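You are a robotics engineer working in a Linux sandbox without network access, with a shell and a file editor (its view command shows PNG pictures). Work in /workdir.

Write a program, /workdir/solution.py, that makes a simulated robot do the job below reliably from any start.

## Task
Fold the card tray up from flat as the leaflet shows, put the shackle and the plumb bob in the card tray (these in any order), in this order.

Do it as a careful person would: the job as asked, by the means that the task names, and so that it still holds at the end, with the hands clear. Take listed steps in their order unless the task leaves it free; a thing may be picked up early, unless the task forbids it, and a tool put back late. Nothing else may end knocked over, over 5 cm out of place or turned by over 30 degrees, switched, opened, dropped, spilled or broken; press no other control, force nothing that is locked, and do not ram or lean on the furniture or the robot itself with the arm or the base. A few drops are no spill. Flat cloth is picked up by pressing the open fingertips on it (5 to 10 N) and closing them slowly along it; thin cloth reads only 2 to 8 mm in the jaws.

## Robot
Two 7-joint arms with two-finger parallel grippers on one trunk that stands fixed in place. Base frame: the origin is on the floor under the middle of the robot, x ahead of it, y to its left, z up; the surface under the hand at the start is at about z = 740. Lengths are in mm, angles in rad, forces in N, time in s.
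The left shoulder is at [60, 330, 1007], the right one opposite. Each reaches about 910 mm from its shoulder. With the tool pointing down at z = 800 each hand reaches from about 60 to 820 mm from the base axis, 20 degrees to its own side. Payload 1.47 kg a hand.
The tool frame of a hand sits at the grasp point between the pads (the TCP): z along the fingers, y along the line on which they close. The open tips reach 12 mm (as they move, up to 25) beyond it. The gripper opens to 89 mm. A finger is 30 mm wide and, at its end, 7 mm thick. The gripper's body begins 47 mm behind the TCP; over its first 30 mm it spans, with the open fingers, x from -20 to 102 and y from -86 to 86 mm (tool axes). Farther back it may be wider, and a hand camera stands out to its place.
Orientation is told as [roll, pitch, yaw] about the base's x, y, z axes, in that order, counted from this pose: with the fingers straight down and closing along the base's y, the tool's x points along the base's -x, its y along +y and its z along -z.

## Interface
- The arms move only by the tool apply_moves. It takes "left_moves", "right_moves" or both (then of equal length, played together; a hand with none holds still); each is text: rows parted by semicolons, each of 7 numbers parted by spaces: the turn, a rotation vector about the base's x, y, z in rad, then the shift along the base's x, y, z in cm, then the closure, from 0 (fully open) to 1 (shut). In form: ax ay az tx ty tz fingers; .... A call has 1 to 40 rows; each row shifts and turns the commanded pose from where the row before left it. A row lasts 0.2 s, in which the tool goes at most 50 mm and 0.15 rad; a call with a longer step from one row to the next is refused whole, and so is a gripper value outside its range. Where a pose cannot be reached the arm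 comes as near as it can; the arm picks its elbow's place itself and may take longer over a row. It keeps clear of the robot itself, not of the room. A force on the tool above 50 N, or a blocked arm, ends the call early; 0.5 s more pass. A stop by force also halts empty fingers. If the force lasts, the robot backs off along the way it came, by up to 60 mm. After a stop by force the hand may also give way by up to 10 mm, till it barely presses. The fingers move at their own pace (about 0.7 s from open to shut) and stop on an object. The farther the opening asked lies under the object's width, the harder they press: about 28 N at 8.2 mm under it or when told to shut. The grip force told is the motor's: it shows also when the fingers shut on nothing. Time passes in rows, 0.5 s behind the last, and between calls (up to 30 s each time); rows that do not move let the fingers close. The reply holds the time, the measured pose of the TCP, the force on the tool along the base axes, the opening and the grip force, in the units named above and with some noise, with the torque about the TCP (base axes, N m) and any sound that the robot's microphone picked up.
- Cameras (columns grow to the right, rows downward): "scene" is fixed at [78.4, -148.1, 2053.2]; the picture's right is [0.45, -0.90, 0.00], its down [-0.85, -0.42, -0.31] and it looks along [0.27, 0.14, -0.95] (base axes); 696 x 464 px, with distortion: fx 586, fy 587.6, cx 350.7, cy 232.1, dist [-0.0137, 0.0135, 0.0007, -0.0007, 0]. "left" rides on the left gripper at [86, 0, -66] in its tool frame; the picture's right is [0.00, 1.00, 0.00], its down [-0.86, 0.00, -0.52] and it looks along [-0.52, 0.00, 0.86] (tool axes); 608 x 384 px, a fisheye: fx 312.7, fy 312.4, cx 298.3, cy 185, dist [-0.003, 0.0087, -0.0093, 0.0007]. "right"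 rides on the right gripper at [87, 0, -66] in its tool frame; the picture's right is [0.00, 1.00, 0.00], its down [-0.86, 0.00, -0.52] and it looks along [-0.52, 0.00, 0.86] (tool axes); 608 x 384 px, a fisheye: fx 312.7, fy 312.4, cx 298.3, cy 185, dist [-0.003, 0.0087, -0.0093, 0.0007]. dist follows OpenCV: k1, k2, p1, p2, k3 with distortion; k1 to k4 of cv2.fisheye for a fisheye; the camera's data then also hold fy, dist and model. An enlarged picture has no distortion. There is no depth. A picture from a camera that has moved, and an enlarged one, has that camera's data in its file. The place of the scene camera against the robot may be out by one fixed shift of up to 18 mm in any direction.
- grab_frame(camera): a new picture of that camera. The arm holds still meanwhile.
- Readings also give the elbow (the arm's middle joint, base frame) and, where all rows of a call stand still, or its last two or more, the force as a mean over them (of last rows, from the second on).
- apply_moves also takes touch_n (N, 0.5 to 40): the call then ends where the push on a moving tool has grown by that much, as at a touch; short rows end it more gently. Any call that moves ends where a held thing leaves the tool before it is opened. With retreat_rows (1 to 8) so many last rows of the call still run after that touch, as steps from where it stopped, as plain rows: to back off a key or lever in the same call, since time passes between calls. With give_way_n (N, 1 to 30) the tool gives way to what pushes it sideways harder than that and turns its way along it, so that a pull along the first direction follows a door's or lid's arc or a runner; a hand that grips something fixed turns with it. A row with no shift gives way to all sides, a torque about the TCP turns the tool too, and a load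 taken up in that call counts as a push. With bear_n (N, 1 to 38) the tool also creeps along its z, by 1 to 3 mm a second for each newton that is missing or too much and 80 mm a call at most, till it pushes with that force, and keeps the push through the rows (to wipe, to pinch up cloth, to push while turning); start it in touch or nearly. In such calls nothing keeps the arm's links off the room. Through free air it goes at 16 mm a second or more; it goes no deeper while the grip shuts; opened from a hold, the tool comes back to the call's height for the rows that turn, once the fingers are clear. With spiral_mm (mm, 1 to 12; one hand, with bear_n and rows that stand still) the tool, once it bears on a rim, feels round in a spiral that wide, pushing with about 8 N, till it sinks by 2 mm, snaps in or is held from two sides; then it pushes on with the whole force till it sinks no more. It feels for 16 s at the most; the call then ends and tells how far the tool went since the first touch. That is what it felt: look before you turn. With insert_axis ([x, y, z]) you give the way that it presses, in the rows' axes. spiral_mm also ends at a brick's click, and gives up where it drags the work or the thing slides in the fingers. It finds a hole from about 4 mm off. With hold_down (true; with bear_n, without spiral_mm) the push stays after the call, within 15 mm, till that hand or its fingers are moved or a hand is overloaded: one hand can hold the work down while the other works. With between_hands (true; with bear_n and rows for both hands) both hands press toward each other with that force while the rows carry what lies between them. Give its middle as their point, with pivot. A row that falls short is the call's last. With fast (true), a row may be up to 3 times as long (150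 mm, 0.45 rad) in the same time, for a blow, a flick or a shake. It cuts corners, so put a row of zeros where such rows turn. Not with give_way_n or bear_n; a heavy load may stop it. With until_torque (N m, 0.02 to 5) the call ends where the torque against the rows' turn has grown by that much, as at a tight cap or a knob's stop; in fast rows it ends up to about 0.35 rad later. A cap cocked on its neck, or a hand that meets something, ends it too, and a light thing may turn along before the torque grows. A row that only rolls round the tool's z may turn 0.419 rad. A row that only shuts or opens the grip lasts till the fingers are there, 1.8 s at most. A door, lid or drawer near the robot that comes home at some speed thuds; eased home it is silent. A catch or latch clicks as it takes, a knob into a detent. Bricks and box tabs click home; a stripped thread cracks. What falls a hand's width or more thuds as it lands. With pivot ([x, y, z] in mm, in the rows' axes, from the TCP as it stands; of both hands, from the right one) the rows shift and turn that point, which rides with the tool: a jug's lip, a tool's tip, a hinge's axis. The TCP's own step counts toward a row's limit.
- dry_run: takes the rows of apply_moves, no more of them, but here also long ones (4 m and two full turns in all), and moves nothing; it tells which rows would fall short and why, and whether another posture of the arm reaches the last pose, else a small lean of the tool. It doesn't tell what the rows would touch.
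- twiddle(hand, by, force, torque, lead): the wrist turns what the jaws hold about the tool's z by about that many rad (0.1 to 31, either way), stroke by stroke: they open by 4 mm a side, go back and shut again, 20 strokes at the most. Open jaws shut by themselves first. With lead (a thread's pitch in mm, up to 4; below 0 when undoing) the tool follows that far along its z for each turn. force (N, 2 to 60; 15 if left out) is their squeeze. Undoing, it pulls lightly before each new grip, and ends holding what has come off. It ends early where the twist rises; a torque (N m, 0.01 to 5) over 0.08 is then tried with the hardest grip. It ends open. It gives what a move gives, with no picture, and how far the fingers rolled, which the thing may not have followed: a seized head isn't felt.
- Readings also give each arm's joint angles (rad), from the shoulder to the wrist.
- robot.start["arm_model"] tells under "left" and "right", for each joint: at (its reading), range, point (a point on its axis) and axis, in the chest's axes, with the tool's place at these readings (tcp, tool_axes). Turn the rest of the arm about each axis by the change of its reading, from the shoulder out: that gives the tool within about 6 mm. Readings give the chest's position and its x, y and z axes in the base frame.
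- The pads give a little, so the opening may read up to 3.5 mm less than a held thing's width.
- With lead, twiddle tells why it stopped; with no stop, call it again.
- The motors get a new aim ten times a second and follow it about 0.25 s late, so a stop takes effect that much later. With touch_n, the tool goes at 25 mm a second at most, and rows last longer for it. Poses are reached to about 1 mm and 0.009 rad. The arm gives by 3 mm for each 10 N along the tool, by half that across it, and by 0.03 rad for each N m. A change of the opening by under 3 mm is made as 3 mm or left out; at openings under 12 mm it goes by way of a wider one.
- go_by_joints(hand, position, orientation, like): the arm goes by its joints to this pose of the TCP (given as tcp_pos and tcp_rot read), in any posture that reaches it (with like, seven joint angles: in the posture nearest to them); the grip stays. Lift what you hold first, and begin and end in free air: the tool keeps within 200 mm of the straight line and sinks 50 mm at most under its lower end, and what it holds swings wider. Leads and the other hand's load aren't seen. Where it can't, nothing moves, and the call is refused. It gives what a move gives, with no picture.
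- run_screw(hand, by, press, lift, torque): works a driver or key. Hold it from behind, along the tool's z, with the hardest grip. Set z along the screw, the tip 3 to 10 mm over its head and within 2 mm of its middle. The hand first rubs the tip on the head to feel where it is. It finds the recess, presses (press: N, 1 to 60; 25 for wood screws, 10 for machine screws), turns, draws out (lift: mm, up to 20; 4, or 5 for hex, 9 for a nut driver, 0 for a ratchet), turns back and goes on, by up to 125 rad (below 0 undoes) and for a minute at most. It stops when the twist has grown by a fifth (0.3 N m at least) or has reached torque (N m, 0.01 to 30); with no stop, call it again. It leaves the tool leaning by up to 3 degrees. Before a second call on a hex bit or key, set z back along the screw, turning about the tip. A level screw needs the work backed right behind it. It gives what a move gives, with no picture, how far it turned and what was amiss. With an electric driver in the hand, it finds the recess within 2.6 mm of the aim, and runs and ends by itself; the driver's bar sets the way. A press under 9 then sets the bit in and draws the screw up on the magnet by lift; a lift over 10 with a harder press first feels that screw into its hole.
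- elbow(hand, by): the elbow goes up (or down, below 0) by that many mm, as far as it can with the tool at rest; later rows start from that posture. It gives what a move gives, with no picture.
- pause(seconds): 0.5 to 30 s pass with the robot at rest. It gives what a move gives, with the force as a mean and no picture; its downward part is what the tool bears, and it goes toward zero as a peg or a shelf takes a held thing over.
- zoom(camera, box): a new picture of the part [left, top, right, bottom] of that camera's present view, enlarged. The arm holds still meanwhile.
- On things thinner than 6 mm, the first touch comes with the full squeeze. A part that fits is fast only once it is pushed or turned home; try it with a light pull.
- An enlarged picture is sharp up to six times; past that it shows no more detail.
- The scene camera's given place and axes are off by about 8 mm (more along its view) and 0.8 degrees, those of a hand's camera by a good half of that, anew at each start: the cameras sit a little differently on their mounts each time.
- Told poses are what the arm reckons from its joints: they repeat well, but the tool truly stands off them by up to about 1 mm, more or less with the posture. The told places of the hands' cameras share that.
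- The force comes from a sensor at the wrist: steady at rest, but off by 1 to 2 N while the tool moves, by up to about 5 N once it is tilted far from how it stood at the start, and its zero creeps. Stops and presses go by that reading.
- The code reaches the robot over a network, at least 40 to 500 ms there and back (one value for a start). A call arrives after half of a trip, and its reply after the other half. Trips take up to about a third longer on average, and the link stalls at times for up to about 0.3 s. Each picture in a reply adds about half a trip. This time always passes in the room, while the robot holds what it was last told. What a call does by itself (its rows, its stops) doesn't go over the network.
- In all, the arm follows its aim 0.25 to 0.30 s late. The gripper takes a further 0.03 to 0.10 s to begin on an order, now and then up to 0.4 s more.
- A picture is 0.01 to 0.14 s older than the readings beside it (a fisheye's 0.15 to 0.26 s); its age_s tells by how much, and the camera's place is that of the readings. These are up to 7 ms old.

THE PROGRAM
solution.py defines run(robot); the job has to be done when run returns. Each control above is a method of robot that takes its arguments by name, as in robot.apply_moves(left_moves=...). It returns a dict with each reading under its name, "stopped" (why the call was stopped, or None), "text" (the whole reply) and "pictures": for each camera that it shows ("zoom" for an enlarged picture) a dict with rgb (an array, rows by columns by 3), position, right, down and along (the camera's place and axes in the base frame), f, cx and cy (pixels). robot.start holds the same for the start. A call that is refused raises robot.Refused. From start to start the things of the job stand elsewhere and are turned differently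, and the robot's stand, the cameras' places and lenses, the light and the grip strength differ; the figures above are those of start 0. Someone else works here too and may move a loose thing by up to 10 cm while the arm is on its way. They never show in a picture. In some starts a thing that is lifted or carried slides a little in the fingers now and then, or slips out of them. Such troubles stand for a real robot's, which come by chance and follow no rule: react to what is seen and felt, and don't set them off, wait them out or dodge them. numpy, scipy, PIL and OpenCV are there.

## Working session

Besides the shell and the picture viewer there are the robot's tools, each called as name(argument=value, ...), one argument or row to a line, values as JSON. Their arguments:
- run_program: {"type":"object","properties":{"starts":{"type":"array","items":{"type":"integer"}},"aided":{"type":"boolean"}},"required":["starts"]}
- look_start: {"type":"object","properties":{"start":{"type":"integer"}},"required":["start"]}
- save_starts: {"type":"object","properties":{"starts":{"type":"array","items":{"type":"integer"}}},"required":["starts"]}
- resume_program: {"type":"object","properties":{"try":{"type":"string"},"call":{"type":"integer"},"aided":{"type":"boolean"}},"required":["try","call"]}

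Start 0 reads:
t: 0.0
left_tcp_pos: [480.2, 183.7, 992.0]
left_tcp_rot: [0.0, 0.0, 0.0]
left_force: [0.0, 0.0, 0.0]
left_ft_torque: [0.0, 0.0, 0.0]
left_finger_gap: 88.8
left_grip_force: 0.1
left_joint angles: [0.684, -0.103, -0.335, 2.077, -0.037, 1.162, -2.777]
left_elbow: [85.9, 331.0, 1304.1]
right_tcp_pos: [403.4, -228.3, 1071.6]
right_tcp_rot: [0.002, -0.004, -0.002]
right_force: [0.0, 0.0, 0.0]
right_ft_torque: [0.0, 0.0, 0.0]
right_finger_gap: 88.8
right_grip_force: 0.0
right_joint angles: [0.349, -0.412, -0.049, 2.143, -0.019, 1.407, -2.831]
right_elbow: [-3.9, -355.9, 1295.9]
chest position: [0.0, 0.2, 1007.0]
chest axes: [[1.0, 0.0, 0.0], [0.0, 1.0, 0.0], [0.0, 0.0, 1.0]]
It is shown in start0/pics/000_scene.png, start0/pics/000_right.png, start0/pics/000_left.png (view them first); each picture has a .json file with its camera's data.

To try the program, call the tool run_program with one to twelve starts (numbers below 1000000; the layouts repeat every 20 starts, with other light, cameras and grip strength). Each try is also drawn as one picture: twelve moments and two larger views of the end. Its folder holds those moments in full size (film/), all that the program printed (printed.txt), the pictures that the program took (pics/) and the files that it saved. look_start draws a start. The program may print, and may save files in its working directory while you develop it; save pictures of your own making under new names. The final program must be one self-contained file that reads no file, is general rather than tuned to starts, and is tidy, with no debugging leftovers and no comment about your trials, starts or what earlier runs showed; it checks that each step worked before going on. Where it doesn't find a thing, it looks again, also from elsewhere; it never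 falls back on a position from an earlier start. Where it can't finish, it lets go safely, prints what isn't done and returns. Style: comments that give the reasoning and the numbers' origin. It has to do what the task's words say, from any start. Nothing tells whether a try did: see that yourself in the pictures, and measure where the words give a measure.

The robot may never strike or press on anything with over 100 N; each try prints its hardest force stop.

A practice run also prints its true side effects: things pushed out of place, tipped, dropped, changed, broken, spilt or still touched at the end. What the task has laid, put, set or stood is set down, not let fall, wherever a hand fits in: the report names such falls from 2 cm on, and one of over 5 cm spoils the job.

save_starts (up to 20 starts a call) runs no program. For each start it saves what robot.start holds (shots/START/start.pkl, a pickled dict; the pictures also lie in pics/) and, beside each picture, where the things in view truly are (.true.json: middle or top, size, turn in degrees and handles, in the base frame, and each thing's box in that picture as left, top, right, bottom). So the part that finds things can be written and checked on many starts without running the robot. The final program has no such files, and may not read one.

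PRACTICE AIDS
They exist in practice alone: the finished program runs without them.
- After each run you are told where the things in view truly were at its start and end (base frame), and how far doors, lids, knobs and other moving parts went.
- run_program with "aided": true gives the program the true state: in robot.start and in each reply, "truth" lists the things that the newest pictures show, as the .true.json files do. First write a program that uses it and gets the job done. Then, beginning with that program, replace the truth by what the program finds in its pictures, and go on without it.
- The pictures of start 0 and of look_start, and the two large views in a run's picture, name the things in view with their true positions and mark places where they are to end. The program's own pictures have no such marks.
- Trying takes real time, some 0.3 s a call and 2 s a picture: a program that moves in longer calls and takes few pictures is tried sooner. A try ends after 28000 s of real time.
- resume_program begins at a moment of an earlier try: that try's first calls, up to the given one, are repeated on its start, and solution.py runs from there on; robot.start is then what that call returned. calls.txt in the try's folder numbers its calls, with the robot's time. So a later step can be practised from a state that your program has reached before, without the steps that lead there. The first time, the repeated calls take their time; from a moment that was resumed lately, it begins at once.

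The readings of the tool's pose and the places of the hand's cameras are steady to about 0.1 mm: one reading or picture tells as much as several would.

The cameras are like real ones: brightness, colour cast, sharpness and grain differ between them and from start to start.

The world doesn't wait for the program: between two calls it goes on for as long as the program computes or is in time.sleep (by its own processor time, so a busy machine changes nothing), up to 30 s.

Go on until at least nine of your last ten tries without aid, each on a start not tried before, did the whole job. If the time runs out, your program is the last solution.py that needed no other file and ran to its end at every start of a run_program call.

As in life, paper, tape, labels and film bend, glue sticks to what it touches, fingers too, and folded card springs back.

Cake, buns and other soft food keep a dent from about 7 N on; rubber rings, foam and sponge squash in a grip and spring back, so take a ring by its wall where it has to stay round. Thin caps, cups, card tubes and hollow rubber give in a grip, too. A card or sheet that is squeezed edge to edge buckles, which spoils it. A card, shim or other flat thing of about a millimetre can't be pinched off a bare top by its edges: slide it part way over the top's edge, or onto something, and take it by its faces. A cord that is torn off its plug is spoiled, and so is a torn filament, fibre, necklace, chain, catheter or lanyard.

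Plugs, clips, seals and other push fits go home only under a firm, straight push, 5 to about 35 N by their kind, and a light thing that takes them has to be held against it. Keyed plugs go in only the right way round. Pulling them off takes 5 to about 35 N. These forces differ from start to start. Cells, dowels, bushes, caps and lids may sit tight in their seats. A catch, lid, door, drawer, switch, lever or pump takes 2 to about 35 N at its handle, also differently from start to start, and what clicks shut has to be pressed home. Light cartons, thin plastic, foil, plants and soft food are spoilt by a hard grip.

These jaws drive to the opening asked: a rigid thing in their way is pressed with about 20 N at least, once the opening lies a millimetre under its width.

```bash
cd /workdir; ls -laR . | head -50; cat start0/pics/*.json; nproc; free -g; python3 -c "import cv2, scipy, numpy; print(cv2.__version__, scipy.__version__, numpy.__version__)"
```

```text
.:
total 16
drwxr-xr-x  4 agent agent 4096 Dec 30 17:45 .
drwxr-xr-x 22 root  root  4096 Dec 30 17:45 ..
drwxr-xr-x  2 agent agent 4096 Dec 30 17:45 pics
drwxr-xr-x  3 agent agent 4096 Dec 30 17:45 start0

./pics:
total 8
drwxr-xr-x 2 agent agent 4096 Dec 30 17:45 .
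drwxr-xr-x 4 agent agent 4096 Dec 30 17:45 ..

./start0:
total 12
drwxr-xr-x 3 agent agent 4096 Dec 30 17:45 .
drwxr-xr-x 4 agent agent 4096 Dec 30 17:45 ..
drwxr-xr-x 2 agent agent 4096 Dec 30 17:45 pics

./start0/pics:
total 1152
drwxr-xr-x 2 agent agent   4096 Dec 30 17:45 .
drwxr-xr-x 3 agent agent   4096 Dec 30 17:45 ..
-rw-r--r-- 1 agent agent    270 Jan  1  1970 000_left.json
-rw-r--r-- 1 agent agent 380214 Jan  1  1970 000_left.png
-rw-r--r-- 1 agent agent    270 Jan  1  1970 000_right.json
-rw-r--r-- 1 agent agent 316152 Jan  1  1970 000_right.png
-rw-r--r-- 1 agent agent    275 Jan  1  1970 000_scene.json
-rw-r--r-- 1 agent agent 458717 Jan  1  1970 000_scene.png
{"position": [393.7, 184.0, 1058.4], "right": [0.0003, 1.0, 0.0001], "down": [0.8555, -0.0003, 0.5178], "along": [0.5178, -0.0001, -0.8555], "f": 312.7, "cx": 298.3, "cy": 185.0, "fy": 312.4, "dist": [-0.003, 0.0087, -0.0093, 0.0007], "model": "fisheye", "age_s": 0.209}{"position": [316.5, -228.1, 1137.1], "right": [0.0025, 1.0, 0.0015], "down": [0.8539, -0.0028, 0.5206], "along": [0.5206, -0.0001, -0.8539], "f": 312.7, "cx": 298.3, "cy": 185.0, "fy": 312.4, "dist": [-0.003, 0.0087, -0.0093, 0.0007], "model": "fisheye", "age_s": 0.18}{"position": [78.4, -148.1, 2053.2], "right": [0.4459, -0.8951, 0.0], "down": [-0.8522, -0.4245, -0.3058], "along": [0.2737, 0.1364, -0.9521], "f": 586.0, "cx": 350.7, "cy": 232.1, "fy": 587.6, "dist": [-0.0137, 0.0135, 0.0007, -0.0007, 0], "model": "radial", "age_s": 0.039}2
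               total        used        free      shared  buff/cache   available
Mem:               3           0           3           0           0           3
Swap:              0           0           0
4.12.0 1.16.1 2.3.5
```

View /workdir/start0/pics/000_scene.png

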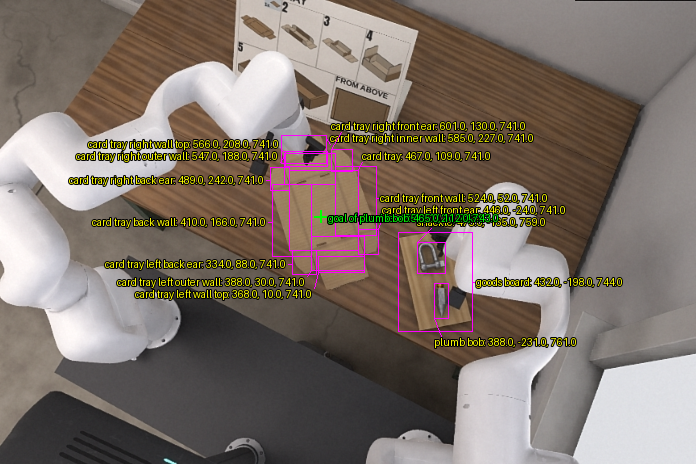

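View /workdir/start0/pics/000_right.png

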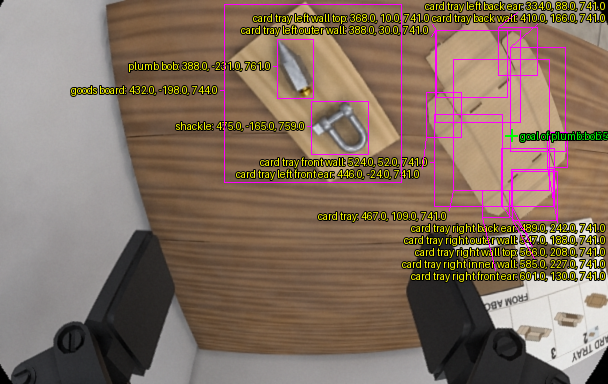

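View /workdir/start0/pics/000_left.png

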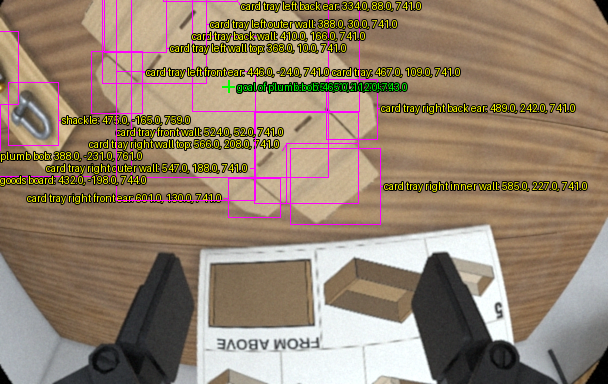

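save_starts(
  starts=[0,1,2,3,4,5,6,7,8,9,10,11,12,13,14,15,16,17,18,19],
)

```text
shots/0: start.pkl, pics/000_scene.true.json, pics/000_right.true.json, pics/000_left.true.json
shots/1: start.pkl, pics/000_scene.true.json, pics/000_right.true.json, pics/000_left.true.json
shots/2: start.pkl, pics/000_scene.true.json, pics/000_right.true.json, pics/000_left.true.json
shots/3: start.pkl, pics/000_scene.true.json, pics/000_right.true.json, pics/000_left.true.json
shots/4: start.pkl, pics/000_scene.true.json, pics/000_right.true.json, pics/000_left.true.json
shots/5: start.pkl, pics/000_scene.true.json, pics/000_right.true.json, pics/000_left.true.json
shots/6: start.pkl, pics/000_scene.true.json, pics/000_right.true.json, pics/000_left.true.json
shots/7: start.pkl, pics/000_scene.true.json, pics/000_right.true.json, pics/000_left.true.json
shots/8: start.pkl, pics/000_scene.true.json, pics/000_right.true.json, pics/000_left.true.json
shots/9: start.pkl, pics/000_scene.true.json, pics/000_right.true.json, pics/000_left.true.json
shots/10: start.pkl, pics/000_scene.true.json, pics/000_right.true.json, pics/000_left.true.json
shots/11: start.pkl, pics/000_scene.true.json, pics/000_right.true.json, pics/000_left.true.json
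shots/12: start.pkl, pics/000_scene.true.json, pics/000_right.true.json, pics/000_left.true.json
shots/13: start.pkl, pics/000_scene.true.json, pics/000_right.true.json, pics/000_left.true.json
shots/14: start.pkl, pics/000_scene.true.json, pics/000_right.true.json, pics/000_left.true.json
shots/15: start.pkl, pics/000_scene.true.json, pics/000_right.true.json, pics/000_left.true.json
shots/16: start.pkl, pics/000_scene.true.json, pics/000_right.true.json, pics/000_left.true.json
shots/17: start.pkl, pics/000_scene.true.json, pics/000_right.true.json, pics/000_left.true.json
shots/18: start.pkl, pics/000_scene.true.json, pics/000_right.true.json, pics/000_left.true.json
shots/19: start.pkl, pics/000_scene.true.json, pics/000_right.true.json, pics/000_left.true.json
```

```bash
cd /workdir; ls shots/0 shots/0/pics; cat shots/0/pics/000_scene.true.json; echo; python3 -c "
import pickle
d=pickle.load(open('shots/0/start.pkl','rb'))
for k,v in d.items():
    if k=='pictures':
        for c,p in v.items(): print(c,{a:(b if a!='rgb' else b.shape) for a,b in p.items()})
    else: print(k,':',v)
"
```

```text
shots/0:
pics
start.pkl

shots/0/pics:
000_left.json
000_left.png
000_left.true.json
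000_right.json
000_right.png
000_right.true.json
000_scene.json
000_scene.png
000_scene.true.json
{"time_s": 0.0, "things": [{"name": "card tray", "centre": [467.0, 109.0, 741.0], "size": [176.0, 113.0, 3.0], "yaw": 45.0, "tilt": 0, "foot_top_z": [740.0, 743.0], "box": [289, 170, 358, 250]}, {"name": "shackle", "centre": [475.0, -165.0, 759.0], "size": [59.0, 74.0, 25.0], "yaw": -52.0, "tilt": 1, "foot_top_z": [745.0, 772.0], "box": [417, 242, 445, 273]}, {"name": "card tray inside", "top": [465.0, 112.0, 743.0], "size": [132.0, 86.0], "yaw": 45.0}, {"name": "plumb bob", "centre": [388.0, -231.0, 761.0], "size": [76.0, 28.0, 24.0], "yaw": 27.0, "tilt": 0, "foot_top_z": [749.0, 773.0], "box": [434, 283, 448, 318]}, {"name": "card tray right back ear", "centre": [489.0, 242.0, 741.0], "handles": [[506.0, 254.0, 741.0]], "moves": "turns", "axis": [0.71, -0.71, 0.0], "pivot": [470.0, 226.0, 741.0], "now": -0.0, "shut_open": [90.0, 0.0], "box": [270, 167, 289, 190]}, {"name": "card tray right outer wall", "centre": [547.0, 188.0, 741.0], "moves": "turns", "axis": [0.71, -0.71, 0.0], "pivot": [530.0, 171.0, 741.0], "now": 0.0, "shut_open": [90.0, 0.0], "box": [284, 153, 335, 184]}, {"name": "card tray back wall", "centre": [410.0, 166.0, 741.0], "moves": "turns", "axis": [0.71, 0.71, 0.0], "pivot": [427.0, 149.0, 741.0], "now": -0.0, "shut_open": [90.0, 0.0], "box": [272, 184, 311, 256]}, {"name": "card tray right wall top", "centre": [566.0, 208.0, 741.0], "moves": "turns", "axis": [0.71, -0.71, 0.0], "pivot": [564.0, 205.0, 741.0], "now": -0.0, "shut_open": [90.0, 0.0], "box": [285, 151, 327, 166]}, {"name": "card tray right inner wall", "centre": [585.0, 227.0, 741.0], "handles": [[597.0, 238.0, 741.0]], "moves": "turns", "axis": [0.71, -0.71, 0.0], "pivot": [569.0, 210.0,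 741.0], "now": -0.0, "shut_open": [90.0, 0.0], "box": [281, 135, 326, 163]}, {"name": "card tray right front ear", "centre": [601.0, 130.0, 741.0], "handles": [[612.0, 147.0, 741.0]], "moves": "turns", "axis": [0.71, -0.71, 0.0], "pivot": [585.0, 111.0, 741.0], "now": -0.0, "shut_open": [90.0, 0.0], "box": [331, 149, 352, 171]}, {"name": "card tray front wall", "centre": [524.0, 52.0, 741.0], "moves": "turns", "axis": [-0.71, -0.71, 0.0], "pivot": [507.0, 69.0, 741.0], "now": -0.0, "shut_open": [90.0, 0.0], "box": [335, 166, 376, 235]}, {"name": "card tray left back ear", "centre": [334.0, 88.0, 741.0], "handles": [[323.0, 71.0, 741.0]], "moves": "turns", "axis": [-0.71, 0.71, 0.0], "pivot": [350.0, 107.0, 741.0], "now": 0.0, "shut_open": [90.0, 0.0], "box": [292, 250, 316, 274]}, {"name": "card tray left outer wall", "centre": [388.0, 30.0, 741.0], "moves": "turns", "axis": [-0.71, 0.71, 0.0], "pivot": [405.0, 47.0, 741.0], "now": 0.0, "shut_open": [90.0, 0.0], "box": [311, 236, 364, 270]}, {"name": "card tray left wall top", "centre": [368.0, 10.0, 741.0], "moves": "turns", "axis": [-0.71, 0.71, 0.0], "pivot": [371.0, 13.0, 741.0], "now": -0.0, "shut_open": [90.0, 0.0], "box": [318, 256, 364, 272]}, {"name": "card tray left front ear", "centre": [446.0, -24.0, 741.0], "handles": [[429.0, -36.0, 741.0]], "moves": "turns", "axis": [-0.71, 0.71, 0.0], "pivot": [465.0, -9.0, 741.0], "now": -0.0, "shut_open": [90.0, 0.0], "box": [358, 229, 378, 254]}, {"name": "goods board", "centre": [432.0, -198.0, 744.0], "size": [120.0, 220.0, 9.0], "yaw": -53.0, "tilt": 0, "foot_top_z": [740.0, 749.0], "box": [398, 232, 472, 331]}]}
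stopped : None
text : t: 0.0
left_tcp_pos: [480.2, 183.7, 992.0]
left_tcp_rot: [0.0, 0.0, 0.0]
left_force: [0.0, 0.0, 0.0]
left_ft_torque: [0.0, 0.0, 0.0]
left_finger_gap: 88.8
left_grip_force: 0.1
left_joint angles: [0.684, -0.103, -0.335, 2.077, -0.037, 1.162, -2.777]
left_elbow: [85.9, 331.0, 1304.1]
right_tcp_pos: [403.4, -228.3, 1071.6]
right_tcp_rot: [0.002, -0.004, -0.002]
right_force: [0.0, 0.0, 0.0]
right_ft_torque: [0.0, 0.0, 0.0]
right_finger_gap: 88.8
right_grip_force: 0.0
right_joint angles: [0.349, -0.412, -0.049, 2.143, -0.019, 1.407, -2.831]
right_elbow: [-3.9, -355.9, 1295.9]
chest position: [0.0, 0.2, 1007.0]
chest axes: [[1.0, 0.0, 0.0], [0.0, 1.0, 0.0], [0.0, 0.0, 1.0]]
t : 0.0
left_tcp_pos : [480.2, 183.7, 992.0]
left_tcp_rot : [0.0, 0.0, 0.0]
left_force : [0.0, 0.0, 0.0]
left_ft_torque : [0.0, 0.0, 0.0]
left_finger_gap : 88.8
left_grip_force : 0.1
left_joint angles : [0.684, -0.103, -0.335, 2.077, -0.037, 1.162, -2.777]
left_elbow : [85.9, 331.0, 1304.1]
right_tcp_pos : [403.4, -228.3, 1071.6]
right_tcp_rot : [0.002, -0.004, -0.002]
right_force : [0.0, 0.0, 0.0]
right_ft_torque : [0.0, 0.0, 0.0]
right_finger_gap : 88.8
right_grip_force : 0.0
right_joint angles : [0.349, -0.412, -0.049, 2.143, -0.019, 1.407, -2.831]
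right_elbow : [-3.9, -355.9, 1295.9]
chest position : [0.0, 0.2, 1007.0]
chest axes : [[1.0, 0.0, 0.0], [0.0, 1.0, 0.0], [0.0, 0.0, 1.0]]
scene {'position': array([  78.4, -148.1, 2053.2]), 'right': array([ 0.4459, -0.8951,  0.    ]), 'down': array([-0.8522, -0.4245, -0.3058]), 'along': array([ 0.2737,  0.1364, -0.9521]), 'f': 586.0, 'cx': 350.7, 'cy': 232.1, 'fy': 587.6, 'dist': array([-0.0137,  0.0135,  0.0007, -0.0007,  0.    ]), 'model': 'radial', 'age_s': 0.039, 'rgb': (464, 696, 3)}
right {'position': array([ 316.5, -228.1, 1137.1]), 'right': array([0.0025, 1.    , 0.0015]), 'down': array([ 0.8539, -0.0028,  0.5206]), 'along': array([ 5.206e-01, -1.000e-04, -8.539e-01]), 'f': 312.7, 'cx': 298.3, 'cy': 185.0, 'fy': 312.4, 'dist': array([-0.003 ,  0.0087, -0.0093,  0.0007]), 'model': 'fisheye', 'age_s': 0.18, 'rgb': (384, 608, 3)}
left {'position': array([ 393.7,  184. , 1058.4]), 'right': array([3.e-04, 1.e+00, 1.e-04]), 'down': array([ 8.555e-01, -3.000e-04,  5.178e-01]), 'along': array([ 5.178e-01, -1.000e-04, -8.555e-01]), 'f': 312.7, 'cx': 298.3, 'cy': 185.0, 'fy': 312.4, 'dist': array([-0.003 ,  0.0087, -0.0093,  0.0007]), 'model': 'fisheye', 'age_s': 0.209, 'rgb': (384, 608, 3)}
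arm_model : {'left': {'at': [0.68434, -0.1035, -0.3358, 2.07694, -0.03718, 1.16256, -2.77699], 'range': [[-3.05433, 3.05433], [-2.02458, 2.05949], [-3.05433, 3.05433], [-0.05236, 3.15905], [-3.05433, 3.05433], [-1.65806, 3.10669], [-3.05433, 3.05433]], 'point': [[60.0, 330.0, 0.0], [60.0, 330.0, 0.0], [36.5, 349.1, 291.4], [85.7, 331.4, 296.6], [409.1, 210.9, 231.7], [409.1, 210.9, 231.7], [480.1, 183.8, 134.7]], 'axis': [[0.0, 0.0, -1.0], [0.6321, 0.7749, 0.0], [0.08, -0.0653, -0.9947], [0.3428, 0.9388, -0.034], [-0.8575, 0.3275, 0.3969], [0.3568, 0.9342, 0.0001], [-0.0002, 0.0, 1.0]], 'slides': [False, False, False, False, False, False, False], 'tcp': [480.2, 183.8, -15.1], 'tool_axes': [[-1.0, 0.0003, -0.0002], [0.0003, 1.0, 0.0], [0.0002, 0.0, -1.0]]}, 'right': {'at': [0.34872, -0.41225, -0.04835, 2.14344, -0.01937, 1.40691, -2.83162], 'range': [[-3.05433, 3.05433], [-2.02458, 2.05949], [-3.05433, 3.05433], [-0.05236, 3.15905], [-3.05433, 3.05433], [-1.65806, 3.10669], [-3.05433, 3.05433]], 'point': [[60.0, -330.0, 0.0], [60.0, -330.0, 0.0], [-50.3, -370.1, 268.5], [-4.3, -356.1, 289.5], [330.2, -251.5, 311.1], [330.2, -251.5, 311.1], [402.9, -228.3, 214.4]], 'axis': [[0.0, 0.0, 1.0], [-0.3416, 0.9398, 0.0], [-0.3766, -0.1369, 0.9162], [-0.2996, 0.9539, 0.0194], [0.9408, 0.2987, -0.1601], [-0.3026, 0.9531, 0.0002], [0.003, 0.0012, -1.0]], 'slides': [False, False, False, False, False, False, False], 'tcp': [403.4, -228.2, 64.6], 'tool_axes': [[-1.0, 0.0025, -0.003], [0.0025, 1.0, 0.0012], [0.003, 0.0012, -1.0]]}}
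```

```bash
cd /workdir; mkdir -p v; python3 -c "
import pickle, numpy as np, cv2
for g in range(0,20,6):
    ims=[]
    for s in range(g,min(g+6,20)):
        d=pickle.load(open(f'shots/{s}/start.pkl','rb'))
        im=d['pictures']['scene']['rgb'][:,:,::-1].copy()
        im=cv2.resize(im,(696,464))
        cv2.putText(im,str(s),(10,30),0,1,(0,0,255),2)
        ims.append(im)
    while len(ims)<6: ims.append(ims[0]*0)
    cv2.imwrite(f'v/sc{g}.png',np.vstack([np.hstack(ims[i:i+2]) for i in (0,2,4)]))
"
```

```text
(no output)
```

View /workdir/v/sc0.png

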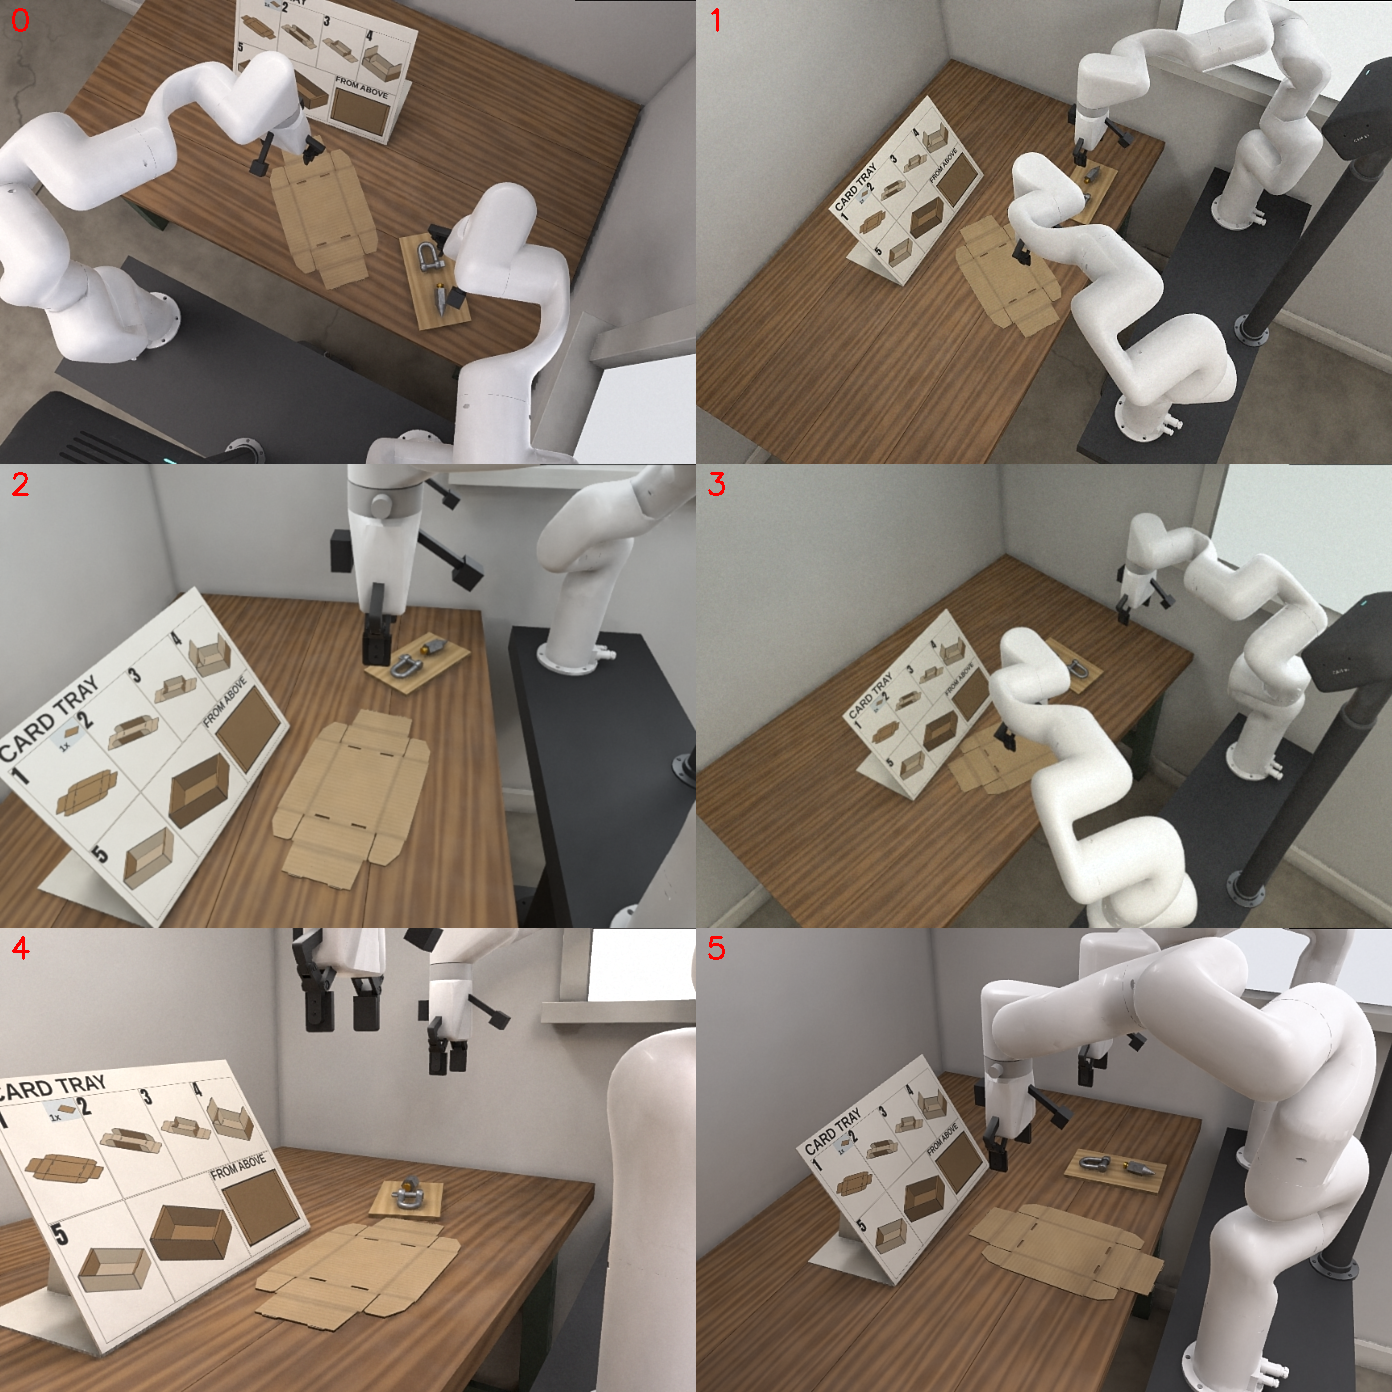

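View /workdir/v/sc6.png

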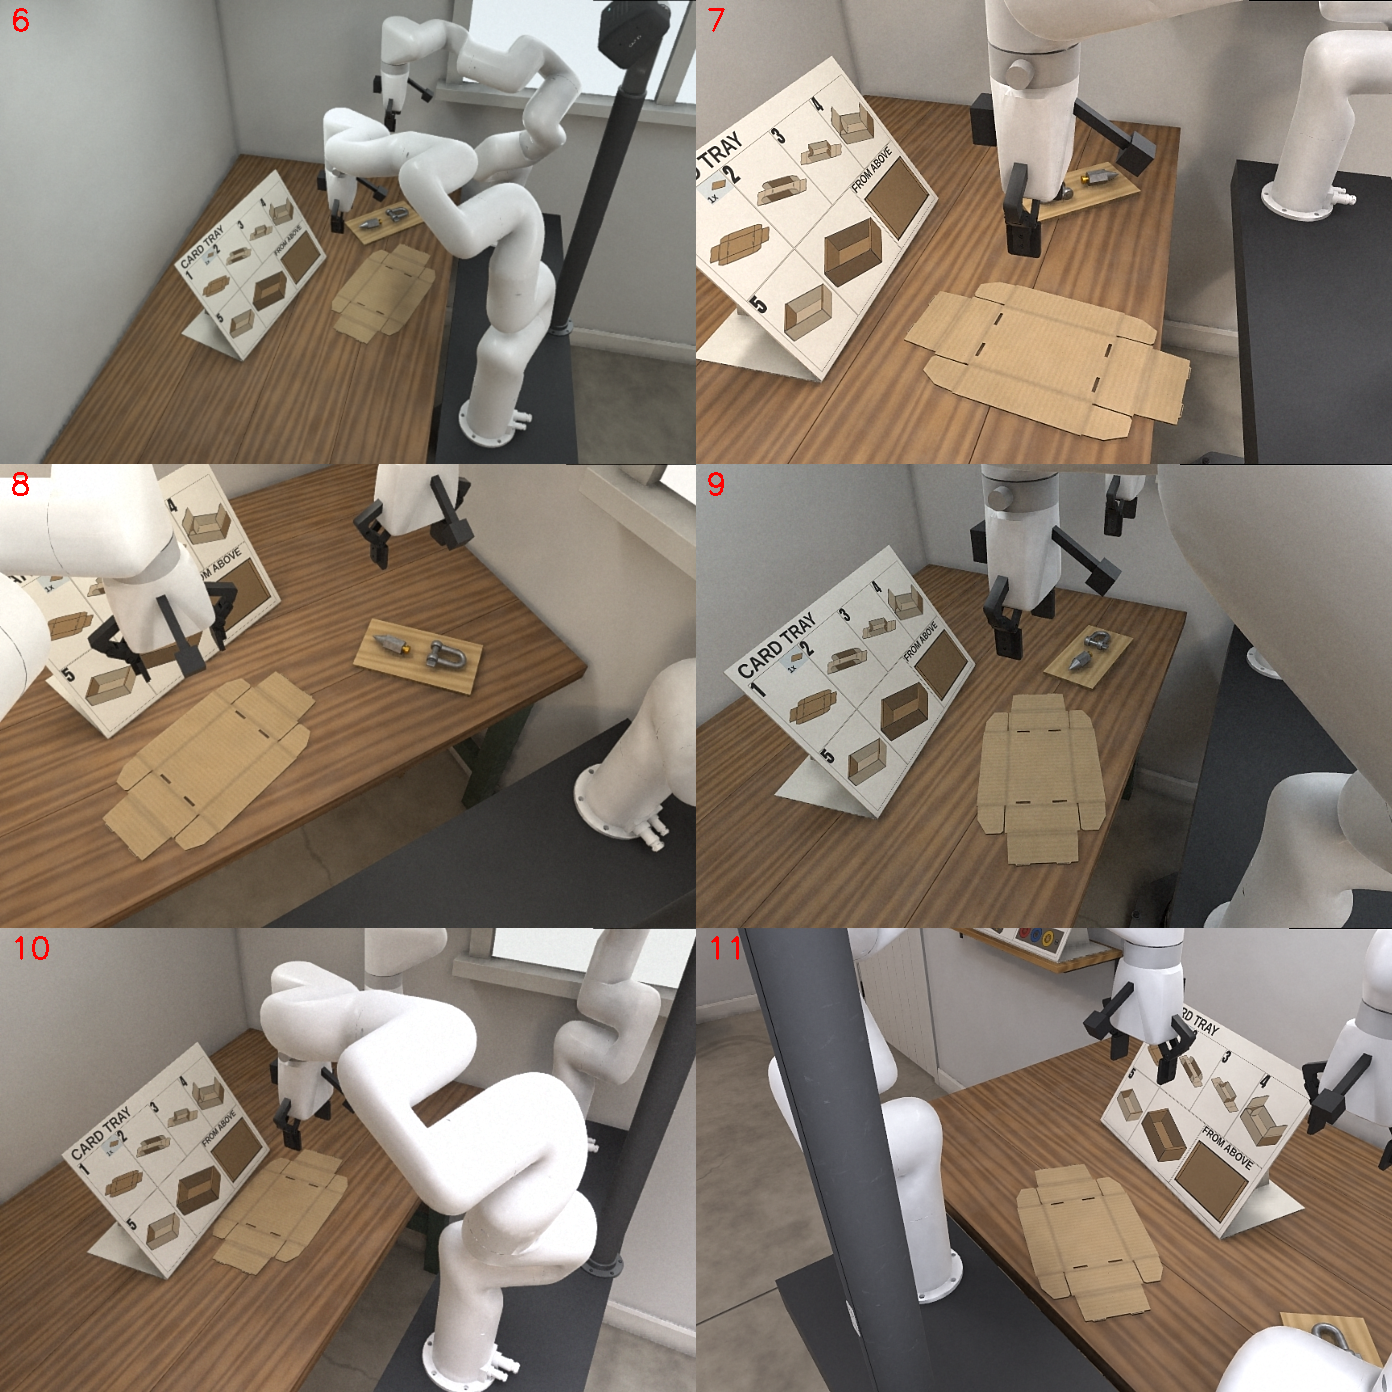

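View /workdir/v/sc12.png

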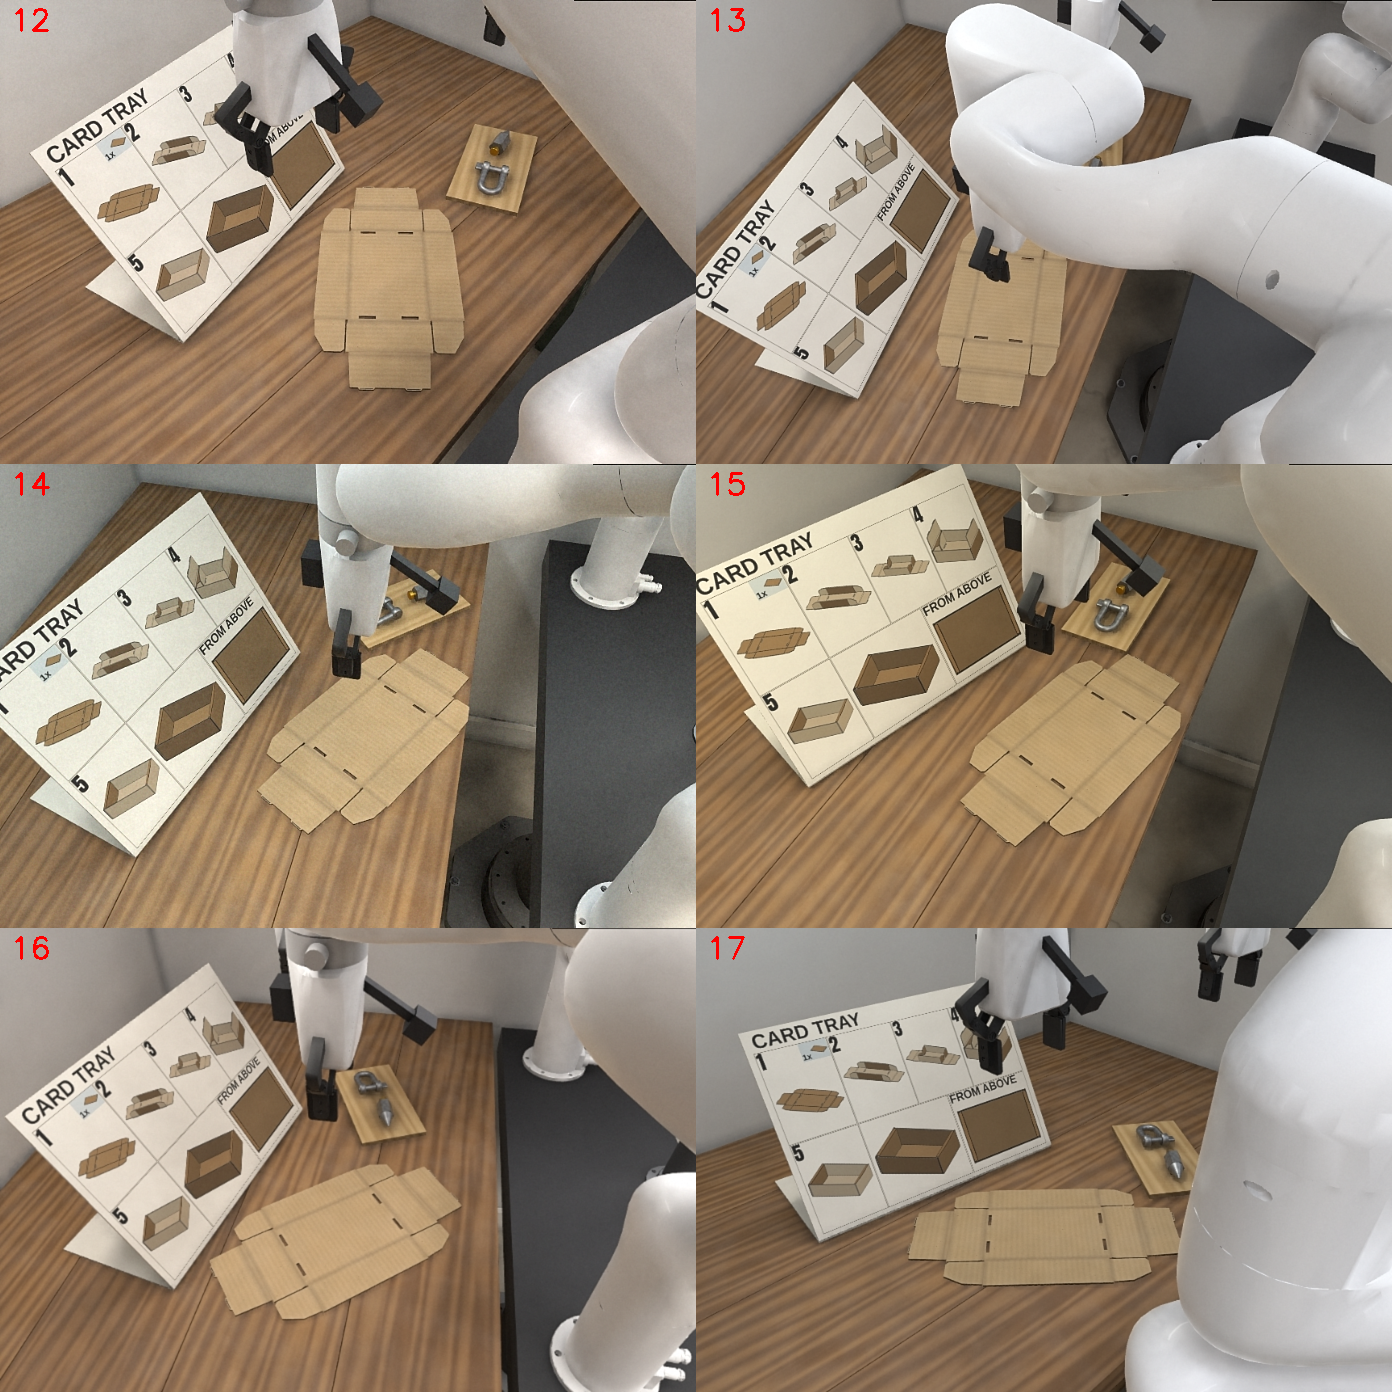

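```bash
cd /workdir; python3 -c "
import pickle, numpy as np, json
for s in range(20):
    d=pickle.load(open(f'shots/{s}/start.pkl','rb'))
    T={}
    for c in ('scene','left','right'):
        for t in json.load(open(f'shots/{s}/pics/000_{c}.true.json'))['things']: T[t['name']]=t
    print(s, 'L',d['left_tcp_pos'],'R',d['right_tcp_pos'], d['pictures']['scene']['position'], d['pictures']['scene']['rgb'].shape,d['pictures']['left']['rgb'].shape)
    for n,t in T.items():
        if 'size' in t: print('   ',n,t.get('centre',t.get('top')),t['size'],t['yaw'],t.get('foot_top_z'))
"
```

```text
0 L [480.2, 183.7, 992.0] R [403.4, -228.3, 1071.6] [  78.4 -148.1 2053.2] (464, 696, 3) (384, 608, 3)
    card tray [467.0, 109.0, 741.0] [176.0, 113.0, 3.0] 45.0 [740.0, 743.0]
    shackle [475.0, -165.0, 759.0] [59.0, 74.0, 25.0] -52.0 [745.0, 772.0]
    card tray inside [465.0, 112.0, 743.0] [132.0, 86.0] 45.0 None
    plumb bob [388.0, -231.0, 761.0] [76.0, 28.0, 24.0] 27.0 [749.0, 773.0]
    goods board [432.0, -198.0, 744.0] [120.0, 220.0, 9.0] -53.0 [740.0, 749.0]
1 L [426.7, 179.7, 1019.5] R [443.2, -131.8, 1012.8] [  61.9  794.4 2200. ] (464, 696, 3) (384, 608, 3)
    card tray [533.0, 151.0, 741.0] [176.0, 113.0, 3.0] 149.0 [740.0, 743.0]
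    shackle [468.0, -139.0, 759.0] [59.0, 74.0, 25.0] 2.0 [745.0, 772.0]
    card tray inside [531.0, 148.0, 743.0] [132.0, 86.0] 149.0 None
    plumb bob [472.0, -248.0, 761.0] [76.0, 28.0, 24.0] 82.0 [749.0, 773.0]
    goods board [470.0, -193.0, 744.0] [120.0, 220.0, 9.0] 2.0 [740.0, 749.0]
2 L [434.6, 158.3, 1068.5] R [439.1, -304.0, 1002.0] [ 391.4  719.1 1412.5] (464, 696, 3) (384, 608, 3)
    card tray [471.0, 99.0, 741.0] [176.0, 113.0, 3.0] 80.0 [740.0, 743.0]
    shackle [415.0, -228.0, 759.0] [59.0, 74.0, 25.0] -38.0 [745.0, 772.0]
    card tray inside [467.0, 99.0, 743.0] [132.0, 86.0] 80.0 None
    plumb bob [348.0, -315.0, 761.0] [76.0, 28.0, 24.0] 42.0 [749.0, 773.0]
    goods board [382.0, -271.0, 744.0] [120.0, 220.0, 9.0] -38.0 [740.0, 749.0]
3 L [435.9, 155.2, 1060.5] R [492.6, -351.4, 1021.9] [ -85.7  704.6 2114.1] (464, 696, 3) (384, 608, 3)
    card tray [572.0, 41.0, 741.0] [176.0, 113.0, 3.0] -110.0 [740.0, 743.0]
    shackle [611.0, -278.0, 759.0] [59.0, 74.0, 25.0] 88.0 [745.0, 772.0]
    card tray inside [576.0, 39.0, 743.0] [132.0, 86.0] -110.0 None
    plumb bob [721.0, -282.0, 761.0] [76.0, 28.0, 24.0] 168.0 [749.0, 773.0]
    goods board [666.0, -280.0, 744.0] [120.0, 220.0, 9.0] 88.0 [740.0, 749.0]
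4 L [405.2, 224.5, 1063.0] R [467.1, -244.3, 983.3] [  53.4  816.1 1059.2] (464, 696, 3) (384, 608, 3)
    card tray [434.0, 123.0, 741.0] [176.0, 113.0, 3.0] 94.0 [740.0, 743.0]
    shackle [490.0, -125.0, 759.0] [59.0, 74.0, 25.0] 21.0 [745.0, 772.0]
    card tray inside [430.0, 123.0, 743.0] [132.0, 86.0] 94.0 None
    plumb bob [529.0, -227.0, 761.0] [76.0, 28.0, 24.0] 101.0 [749.0, 773.0]
    goods board [509.0, -175.0, 744.0] [120.0, 220.0, 9.0] 21.0 [740.0, 749.0]
    leaflet [653.0, 266.0, 873.0] [420.0, 193.0, 265.0] -85.0 [740.0, 1005.0]
5 L [470.8, 217.9, 988.5] R [441.8, -137.7, 988.7] [  72.1 1009.6 1527.7] (464, 696, 3) (384, 608, 3)
    card tray [394.0, 151.0, 741.0] [176.0, 113.0, 3.0] 176.0 [740.0, 743.0]
    shackle [430.0, -142.0, 759.0] [59.0, 74.0, 25.0] -87.0 [745.0, 772.0]
    card tray inside [393.0, 147.0, 743.0] [132.0, 86.0] 176.0 None
    plumb bob [321.0, -148.0, 761.0] [76.0, 28.0, 24.0] -7.0 [749.0, 773.0]
    goods board [376.0, -145.0, 744.0] [120.0, 220.0, 9.0] -87.0 [740.0, 749.0]
    leaflet [745.0, 163.0, 873.0] [420.0, 193.0, 265.0] -87.0 [740.0, 1005.0]
6 L [462.5, 16.0, 1017.5] R [401.1, -355.9, 1083.3] [ 203.9 1135.2 1942.5] (464, 696, 3) (384, 608, 3)
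    card tray [354.0, -24.0, 741.0] [176.0, 113.0, 3.0] -109.0 [740.0, 743.0]
    shackle [364.0, -342.0, 759.0] [59.0, 74.0, 25.0] 132.0 [745.0, 772.0]
    card tray inside [358.0, -26.0, 743.0] [132.0, 86.0] -109.0 None
    plumb bob [444.0, -268.0, 761.0] [76.0, 28.0, 24.0] -148.0 [749.0, 773.0]
    leaflet [691.0, 62.0, 873.0] [420.0, 193.0, 265.0] -105.0 [740.0, 1005.0]
    goods board [404.0, -305.0, 744.0] [120.0, 220.0, 9.0] 132.0 [740.0, 749.0]
7 L [432.9, 163.4, 1000.6] R [543.3, -318.1, 1000.1] [ 307.   622.7 1339. ] (464, 696, 3) (384, 608, 3)
    card tray [437.0, 122.0, 741.0] [176.0, 113.0, 3.0] 173.0 [740.0, 743.0]
    shackle [510.0, -230.0, 759.0] [59.0, 74.0, 25.0] -51.0 [745.0, 772.0]
    card tray inside [436.0, 118.0, 743.0] [132.0, 86.0] 173.0 None
    plumb bob [426.0, -299.0, 761.0] [76.0, 28.0, 24.0] 29.0 [749.0, 773.0]
    goods board [469.0, -264.0, 744.0] [120.0, 220.0, 9.0] -51.0 [740.0, 749.0]
8 L [427.0, 179.2, 1030.2] R [434.2, -159.2, 1049.5] [ -48.5  198.8 1567.2] (464, 696, 3) (384, 608, 3)
    card tray [447.0, 186.0, 741.0] [176.0, 113.0, 3.0] 109.0 [740.0, 743.0]
    shackle [417.0, -259.0, 759.0] [59.0, 74.0, 25.0] 132.0 [745.0, 772.0]
    card tray inside [443.0, 185.0, 743.0] [132.0, 86.0] 109.0 None
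    plumb bob [498.0, -185.0, 761.0] [76.0, 28.0, 24.0] -148.0 [749.0, 773.0]
    goods board [457.0, -222.0, 744.0] [120.0, 220.0, 9.0] 132.0 [740.0, 749.0]
9 L [414.6, 205.9, 1059.8] R [413.7, -207.5, 1053.9] [ 206.4  665.5 1367.8] (464, 696, 3) (384, 608, 3)
    card tray [429.0, 146.0, 741.0] [176.0, 113.0, 3.0] -65.0 [740.0, 743.0]
    shackle [445.0, -250.0, 759.0] [59.0, 74.0, 25.0] 172.0 [745.0, 772.0]
    card tray inside [433.0, 148.0, 743.0] [132.0, 86.0] -65.0 None
    plumb bob [460.0, -142.0, 761.0] [76.0, 28.0, 24.0] -108.0 [749.0, 773.0]
    goods board [453.0, -196.0, 744.0] [120.0, 220.0, 9.0] 172.0 [740.0, 749.0]
10 L [411.0, 212.8, 1028.5] R [441.6, -139.0, 997.7] [ -51.4  886.8 1638.5] (464, 696, 3) (384, 608, 3)
    card tray [529.0, 156.0, 741.0] [176.0, 113.0, 3.0] 93.0 [740.0, 743.0]
    shackle [453.0, -224.0, 759.0] [59.0, 74.0, 25.0] -125.0 [745.0, 772.0]
    card tray inside [525.0, 156.0, 743.0] [132.0, 86.0] 93.0 None
    plumb bob [364.0, -161.0, 761.0] [76.0, 28.0, 24.0] -45.0 [749.0, 773.0]
    goods board [409.0, -193.0, 744.0] [120.0, 220.0, 9.0] -125.0 [740.0, 749.0]
11 L [406.1, 222.4, 1052.6] R [488.3, -66.6, 1034.5] [-184.1 -353.6 1462.6] (464, 696, 3) (384, 608, 3)
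    card tray [329.0, 248.0, 741.0] [176.0, 113.0, 3.0] -115.0 [740.0, 743.0]
    shackle [445.0, -151.0, 759.0] [59.0, 74.0, 25.0] -43.0 [745.0, 772.0]
    card tray inside [333.0, 246.0, 743.0] [132.0, 86.0] -115.0 None
    plumb bob [371.0, -232.0, 761.0] [76.0, 28.0, 24.0] 37.0 [749.0, 773.0]
    leaflet [637.0, 274.0, 873.0] [420.0, 193.0, 265.0] -103.0 [740.0, 1005.0]
    goods board [409.0, -191.0, 744.0] [120.0, 220.0, 9.0] -43.0 [740.0, 749.0]
12 L [439.5, 267.1, 1034.0] R [433.2, -163.4, 1007.8] [  47.4  603.7 1393.2] (464, 696, 3) (384, 608, 3)
    card tray [402.0, 146.0, 741.0] [176.0, 113.0, 3.0] -49.0 [740.0, 743.0]
    shackle [398.0, -118.0, 759.0] [59.0, 74.0, 25.0] 21.0 [745.0, 772.0]
    card tray inside [405.0, 149.0, 743.0] [132.0, 86.0] -49.0 None
    plumb bob [438.0, -219.0, 761.0] [76.0, 28.0, 24.0] 101.0 [749.0, 773.0]
    goods board [418.0, -168.0, 744.0] [120.0, 220.0, 9.0] 21.0 [740.0, 749.0]
    leaflet [663.0, 239.0, 873.0] [420.0, 193.0, 265.0] -78.0 [740.0, 1005.0]
13 L [401.2, 230.5, 1052.8] R [439.6, -144.9, 1018.3] [ 233.9  532.6 1560.4] (464, 696, 3) (384, 608, 3)
    card tray [466.0, 168.0, 741.0] [176.0, 113.0, 3.0] -73.0 [740.0, 743.0]
    shackle [449.0, -262.0, 759.0] [59.0, 74.0, 25.0] -164.0 [745.0, 772.0]
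    card tray inside [470.0, 169.0, 743.0] [132.0, 86.0] -73.0 None
    plumb bob [418.0, -158.0, 761.0] [76.0, 28.0, 24.0] -84.0 [749.0, 773.0]
    goods board [433.0, -211.0, 744.0] [120.0, 220.0, 9.0] -164.0 [740.0, 749.0]
14 L [436.7, 154.4, 988.8] R [426.5, -179.1, 1037.6] [ 320.5  636.5 1474.7] (464, 696, 3) (384, 608, 3)
    card tray [424.0, 98.0, 741.0] [176.0, 113.0, 3.0] -119.0 [740.0, 743.0]
    shackle [462.0, -148.0, 759.0] [59.0, 74.0, 25.0] -47.0 [745.0, 772.0]
    card tray inside [427.0, 96.0, 743.0] [132.0, 86.0] -119.0 None
    plumb bob [383.0, -223.0, 761.0] [76.0, 28.0, 24.0] 33.0 [749.0, 773.0]
    goods board [423.0, -185.0, 744.0] [120.0, 220.0, 9.0] -47.0 [740.0, 749.0]
15 L [438.5, 149.2, 994.4] R [485.6, -222.6, 981.7] [ 224.3  621.9 1429.8] (464, 696, 3) (384, 608, 3)
    card tray [419.0, 111.0, 741.0] [176.0, 113.0, 3.0] 74.0 [740.0, 743.0]
    shackle [475.0, -142.0, 759.0] [59.0, 74.0, 25.0] -2.0 [745.0, 772.0]
    card tray inside [415.0, 112.0, 743.0] [132.0, 86.0] 74.0 None
    plumb bob [472.0, -251.0, 761.0] [76.0, 28.0, 24.0] 78.0 [749.0, 773.0]
    goods board [474.0, -196.0, 744.0] [120.0, 220.0, 9.0] -2.0 [740.0, 749.0]
16 L [418.2, 198.3, 1024.6] R [524.1, -86.4, 1017.7] [ 299.2  669.  1372.4] (464, 696, 3) (384, 608, 3)
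    card tray [415.0, 184.0, 741.0] [176.0, 113.0, 3.0] 40.0 [740.0, 743.0]
    shackle [430.0, -184.0, 759.0] [59.0, 74.0, 25.0] -155.0 [745.0, 772.0]
    card tray inside [413.0, 188.0, 743.0] [132.0, 86.0] 40.0 None
    plumb bob [384.0, -85.0, 761.0] [76.0, 28.0, 24.0] -75.0 [749.0, 773.0]
    goods board [407.0, -135.0, 744.0] [120.0, 220.0, 9.0] -155.0 [740.0, 749.0]
    leaflet [676.0, 98.0, 873.0] [420.0, 193.0, 265.0] -101.0 [740.0, 1005.0]
17 L [445.9, 125.7, 1037.7] R [400.5, -232.3, 1046.8] [ -10.8  569.5 1304.5] (464, 696, 3) (384, 608, 3)
    card tray [453.0, 83.0, 741.0] [176.0, 113.0, 3.0] -133.0 [740.0, 743.0]
    shackle [499.0, -233.0, 759.0] [59.0, 74.0, 25.0] -125.0 [745.0, 772.0]
    card tray inside [456.0, 80.0, 743.0] [132.0, 86.0] -133.0 None
    plumb bob [409.0, -171.0, 761.0] [76.0, 28.0, 24.0] -45.0 [749.0, 773.0]
    goods board [455.0, -202.0, 744.0] [120.0, 220.0, 9.0] -125.0 [740.0, 749.0]
18 L [410.5, 213.3, 1059.6] R [378.1, -101.4, 1077.8] [ 244.1  596.9 1429. ] (464, 696, 3) (384, 608, 3)
    card tray [467.0, 138.0, 741.0] [176.0, 113.0, 3.0] 88.0 [740.0, 743.0]
    shackle [524.0, -168.0, 759.0] [59.0, 74.0, 25.0] 103.0 [745.0, 772.0]
    card tray inside [463.0, 139.0, 743.0] [132.0, 86.0] 88.0 None
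    plumb bob [630.0, -142.0, 761.0] [76.0, 28.0, 24.0] -177.0 [749.0, 773.0]
    goods board [576.0, -155.0, 744.0] [120.0, 220.0, 9.0] 103.0 [740.0, 749.0]
19 L [433.2, 163.4, 1015.3] R [434.5, -159.3, 1016.6] [ -15.3 -343.8 1523.9] (464, 696, 3) (384, 608, 3)
    card tray [474.0, 128.0, 741.0] [176.0, 113.0, 3.0] -117.0 [740.0, 743.0]
    shackle [383.0, -158.0, 759.0] [59.0, 74.0, 25.0] 69.0 [745.0, 772.0]
    card tray inside [478.0, 126.0, 743.0] [132.0, 86.0] -117.0 None
    plumb bob [485.0, -197.0, 761.0] [76.0, 28.0, 24.0] 149.0 [749.0, 773.0]
    goods board [434.0, -178.0, 744.0] [120.0, 220.0, 9.0] 69.0 [740.0, 749.0]
```

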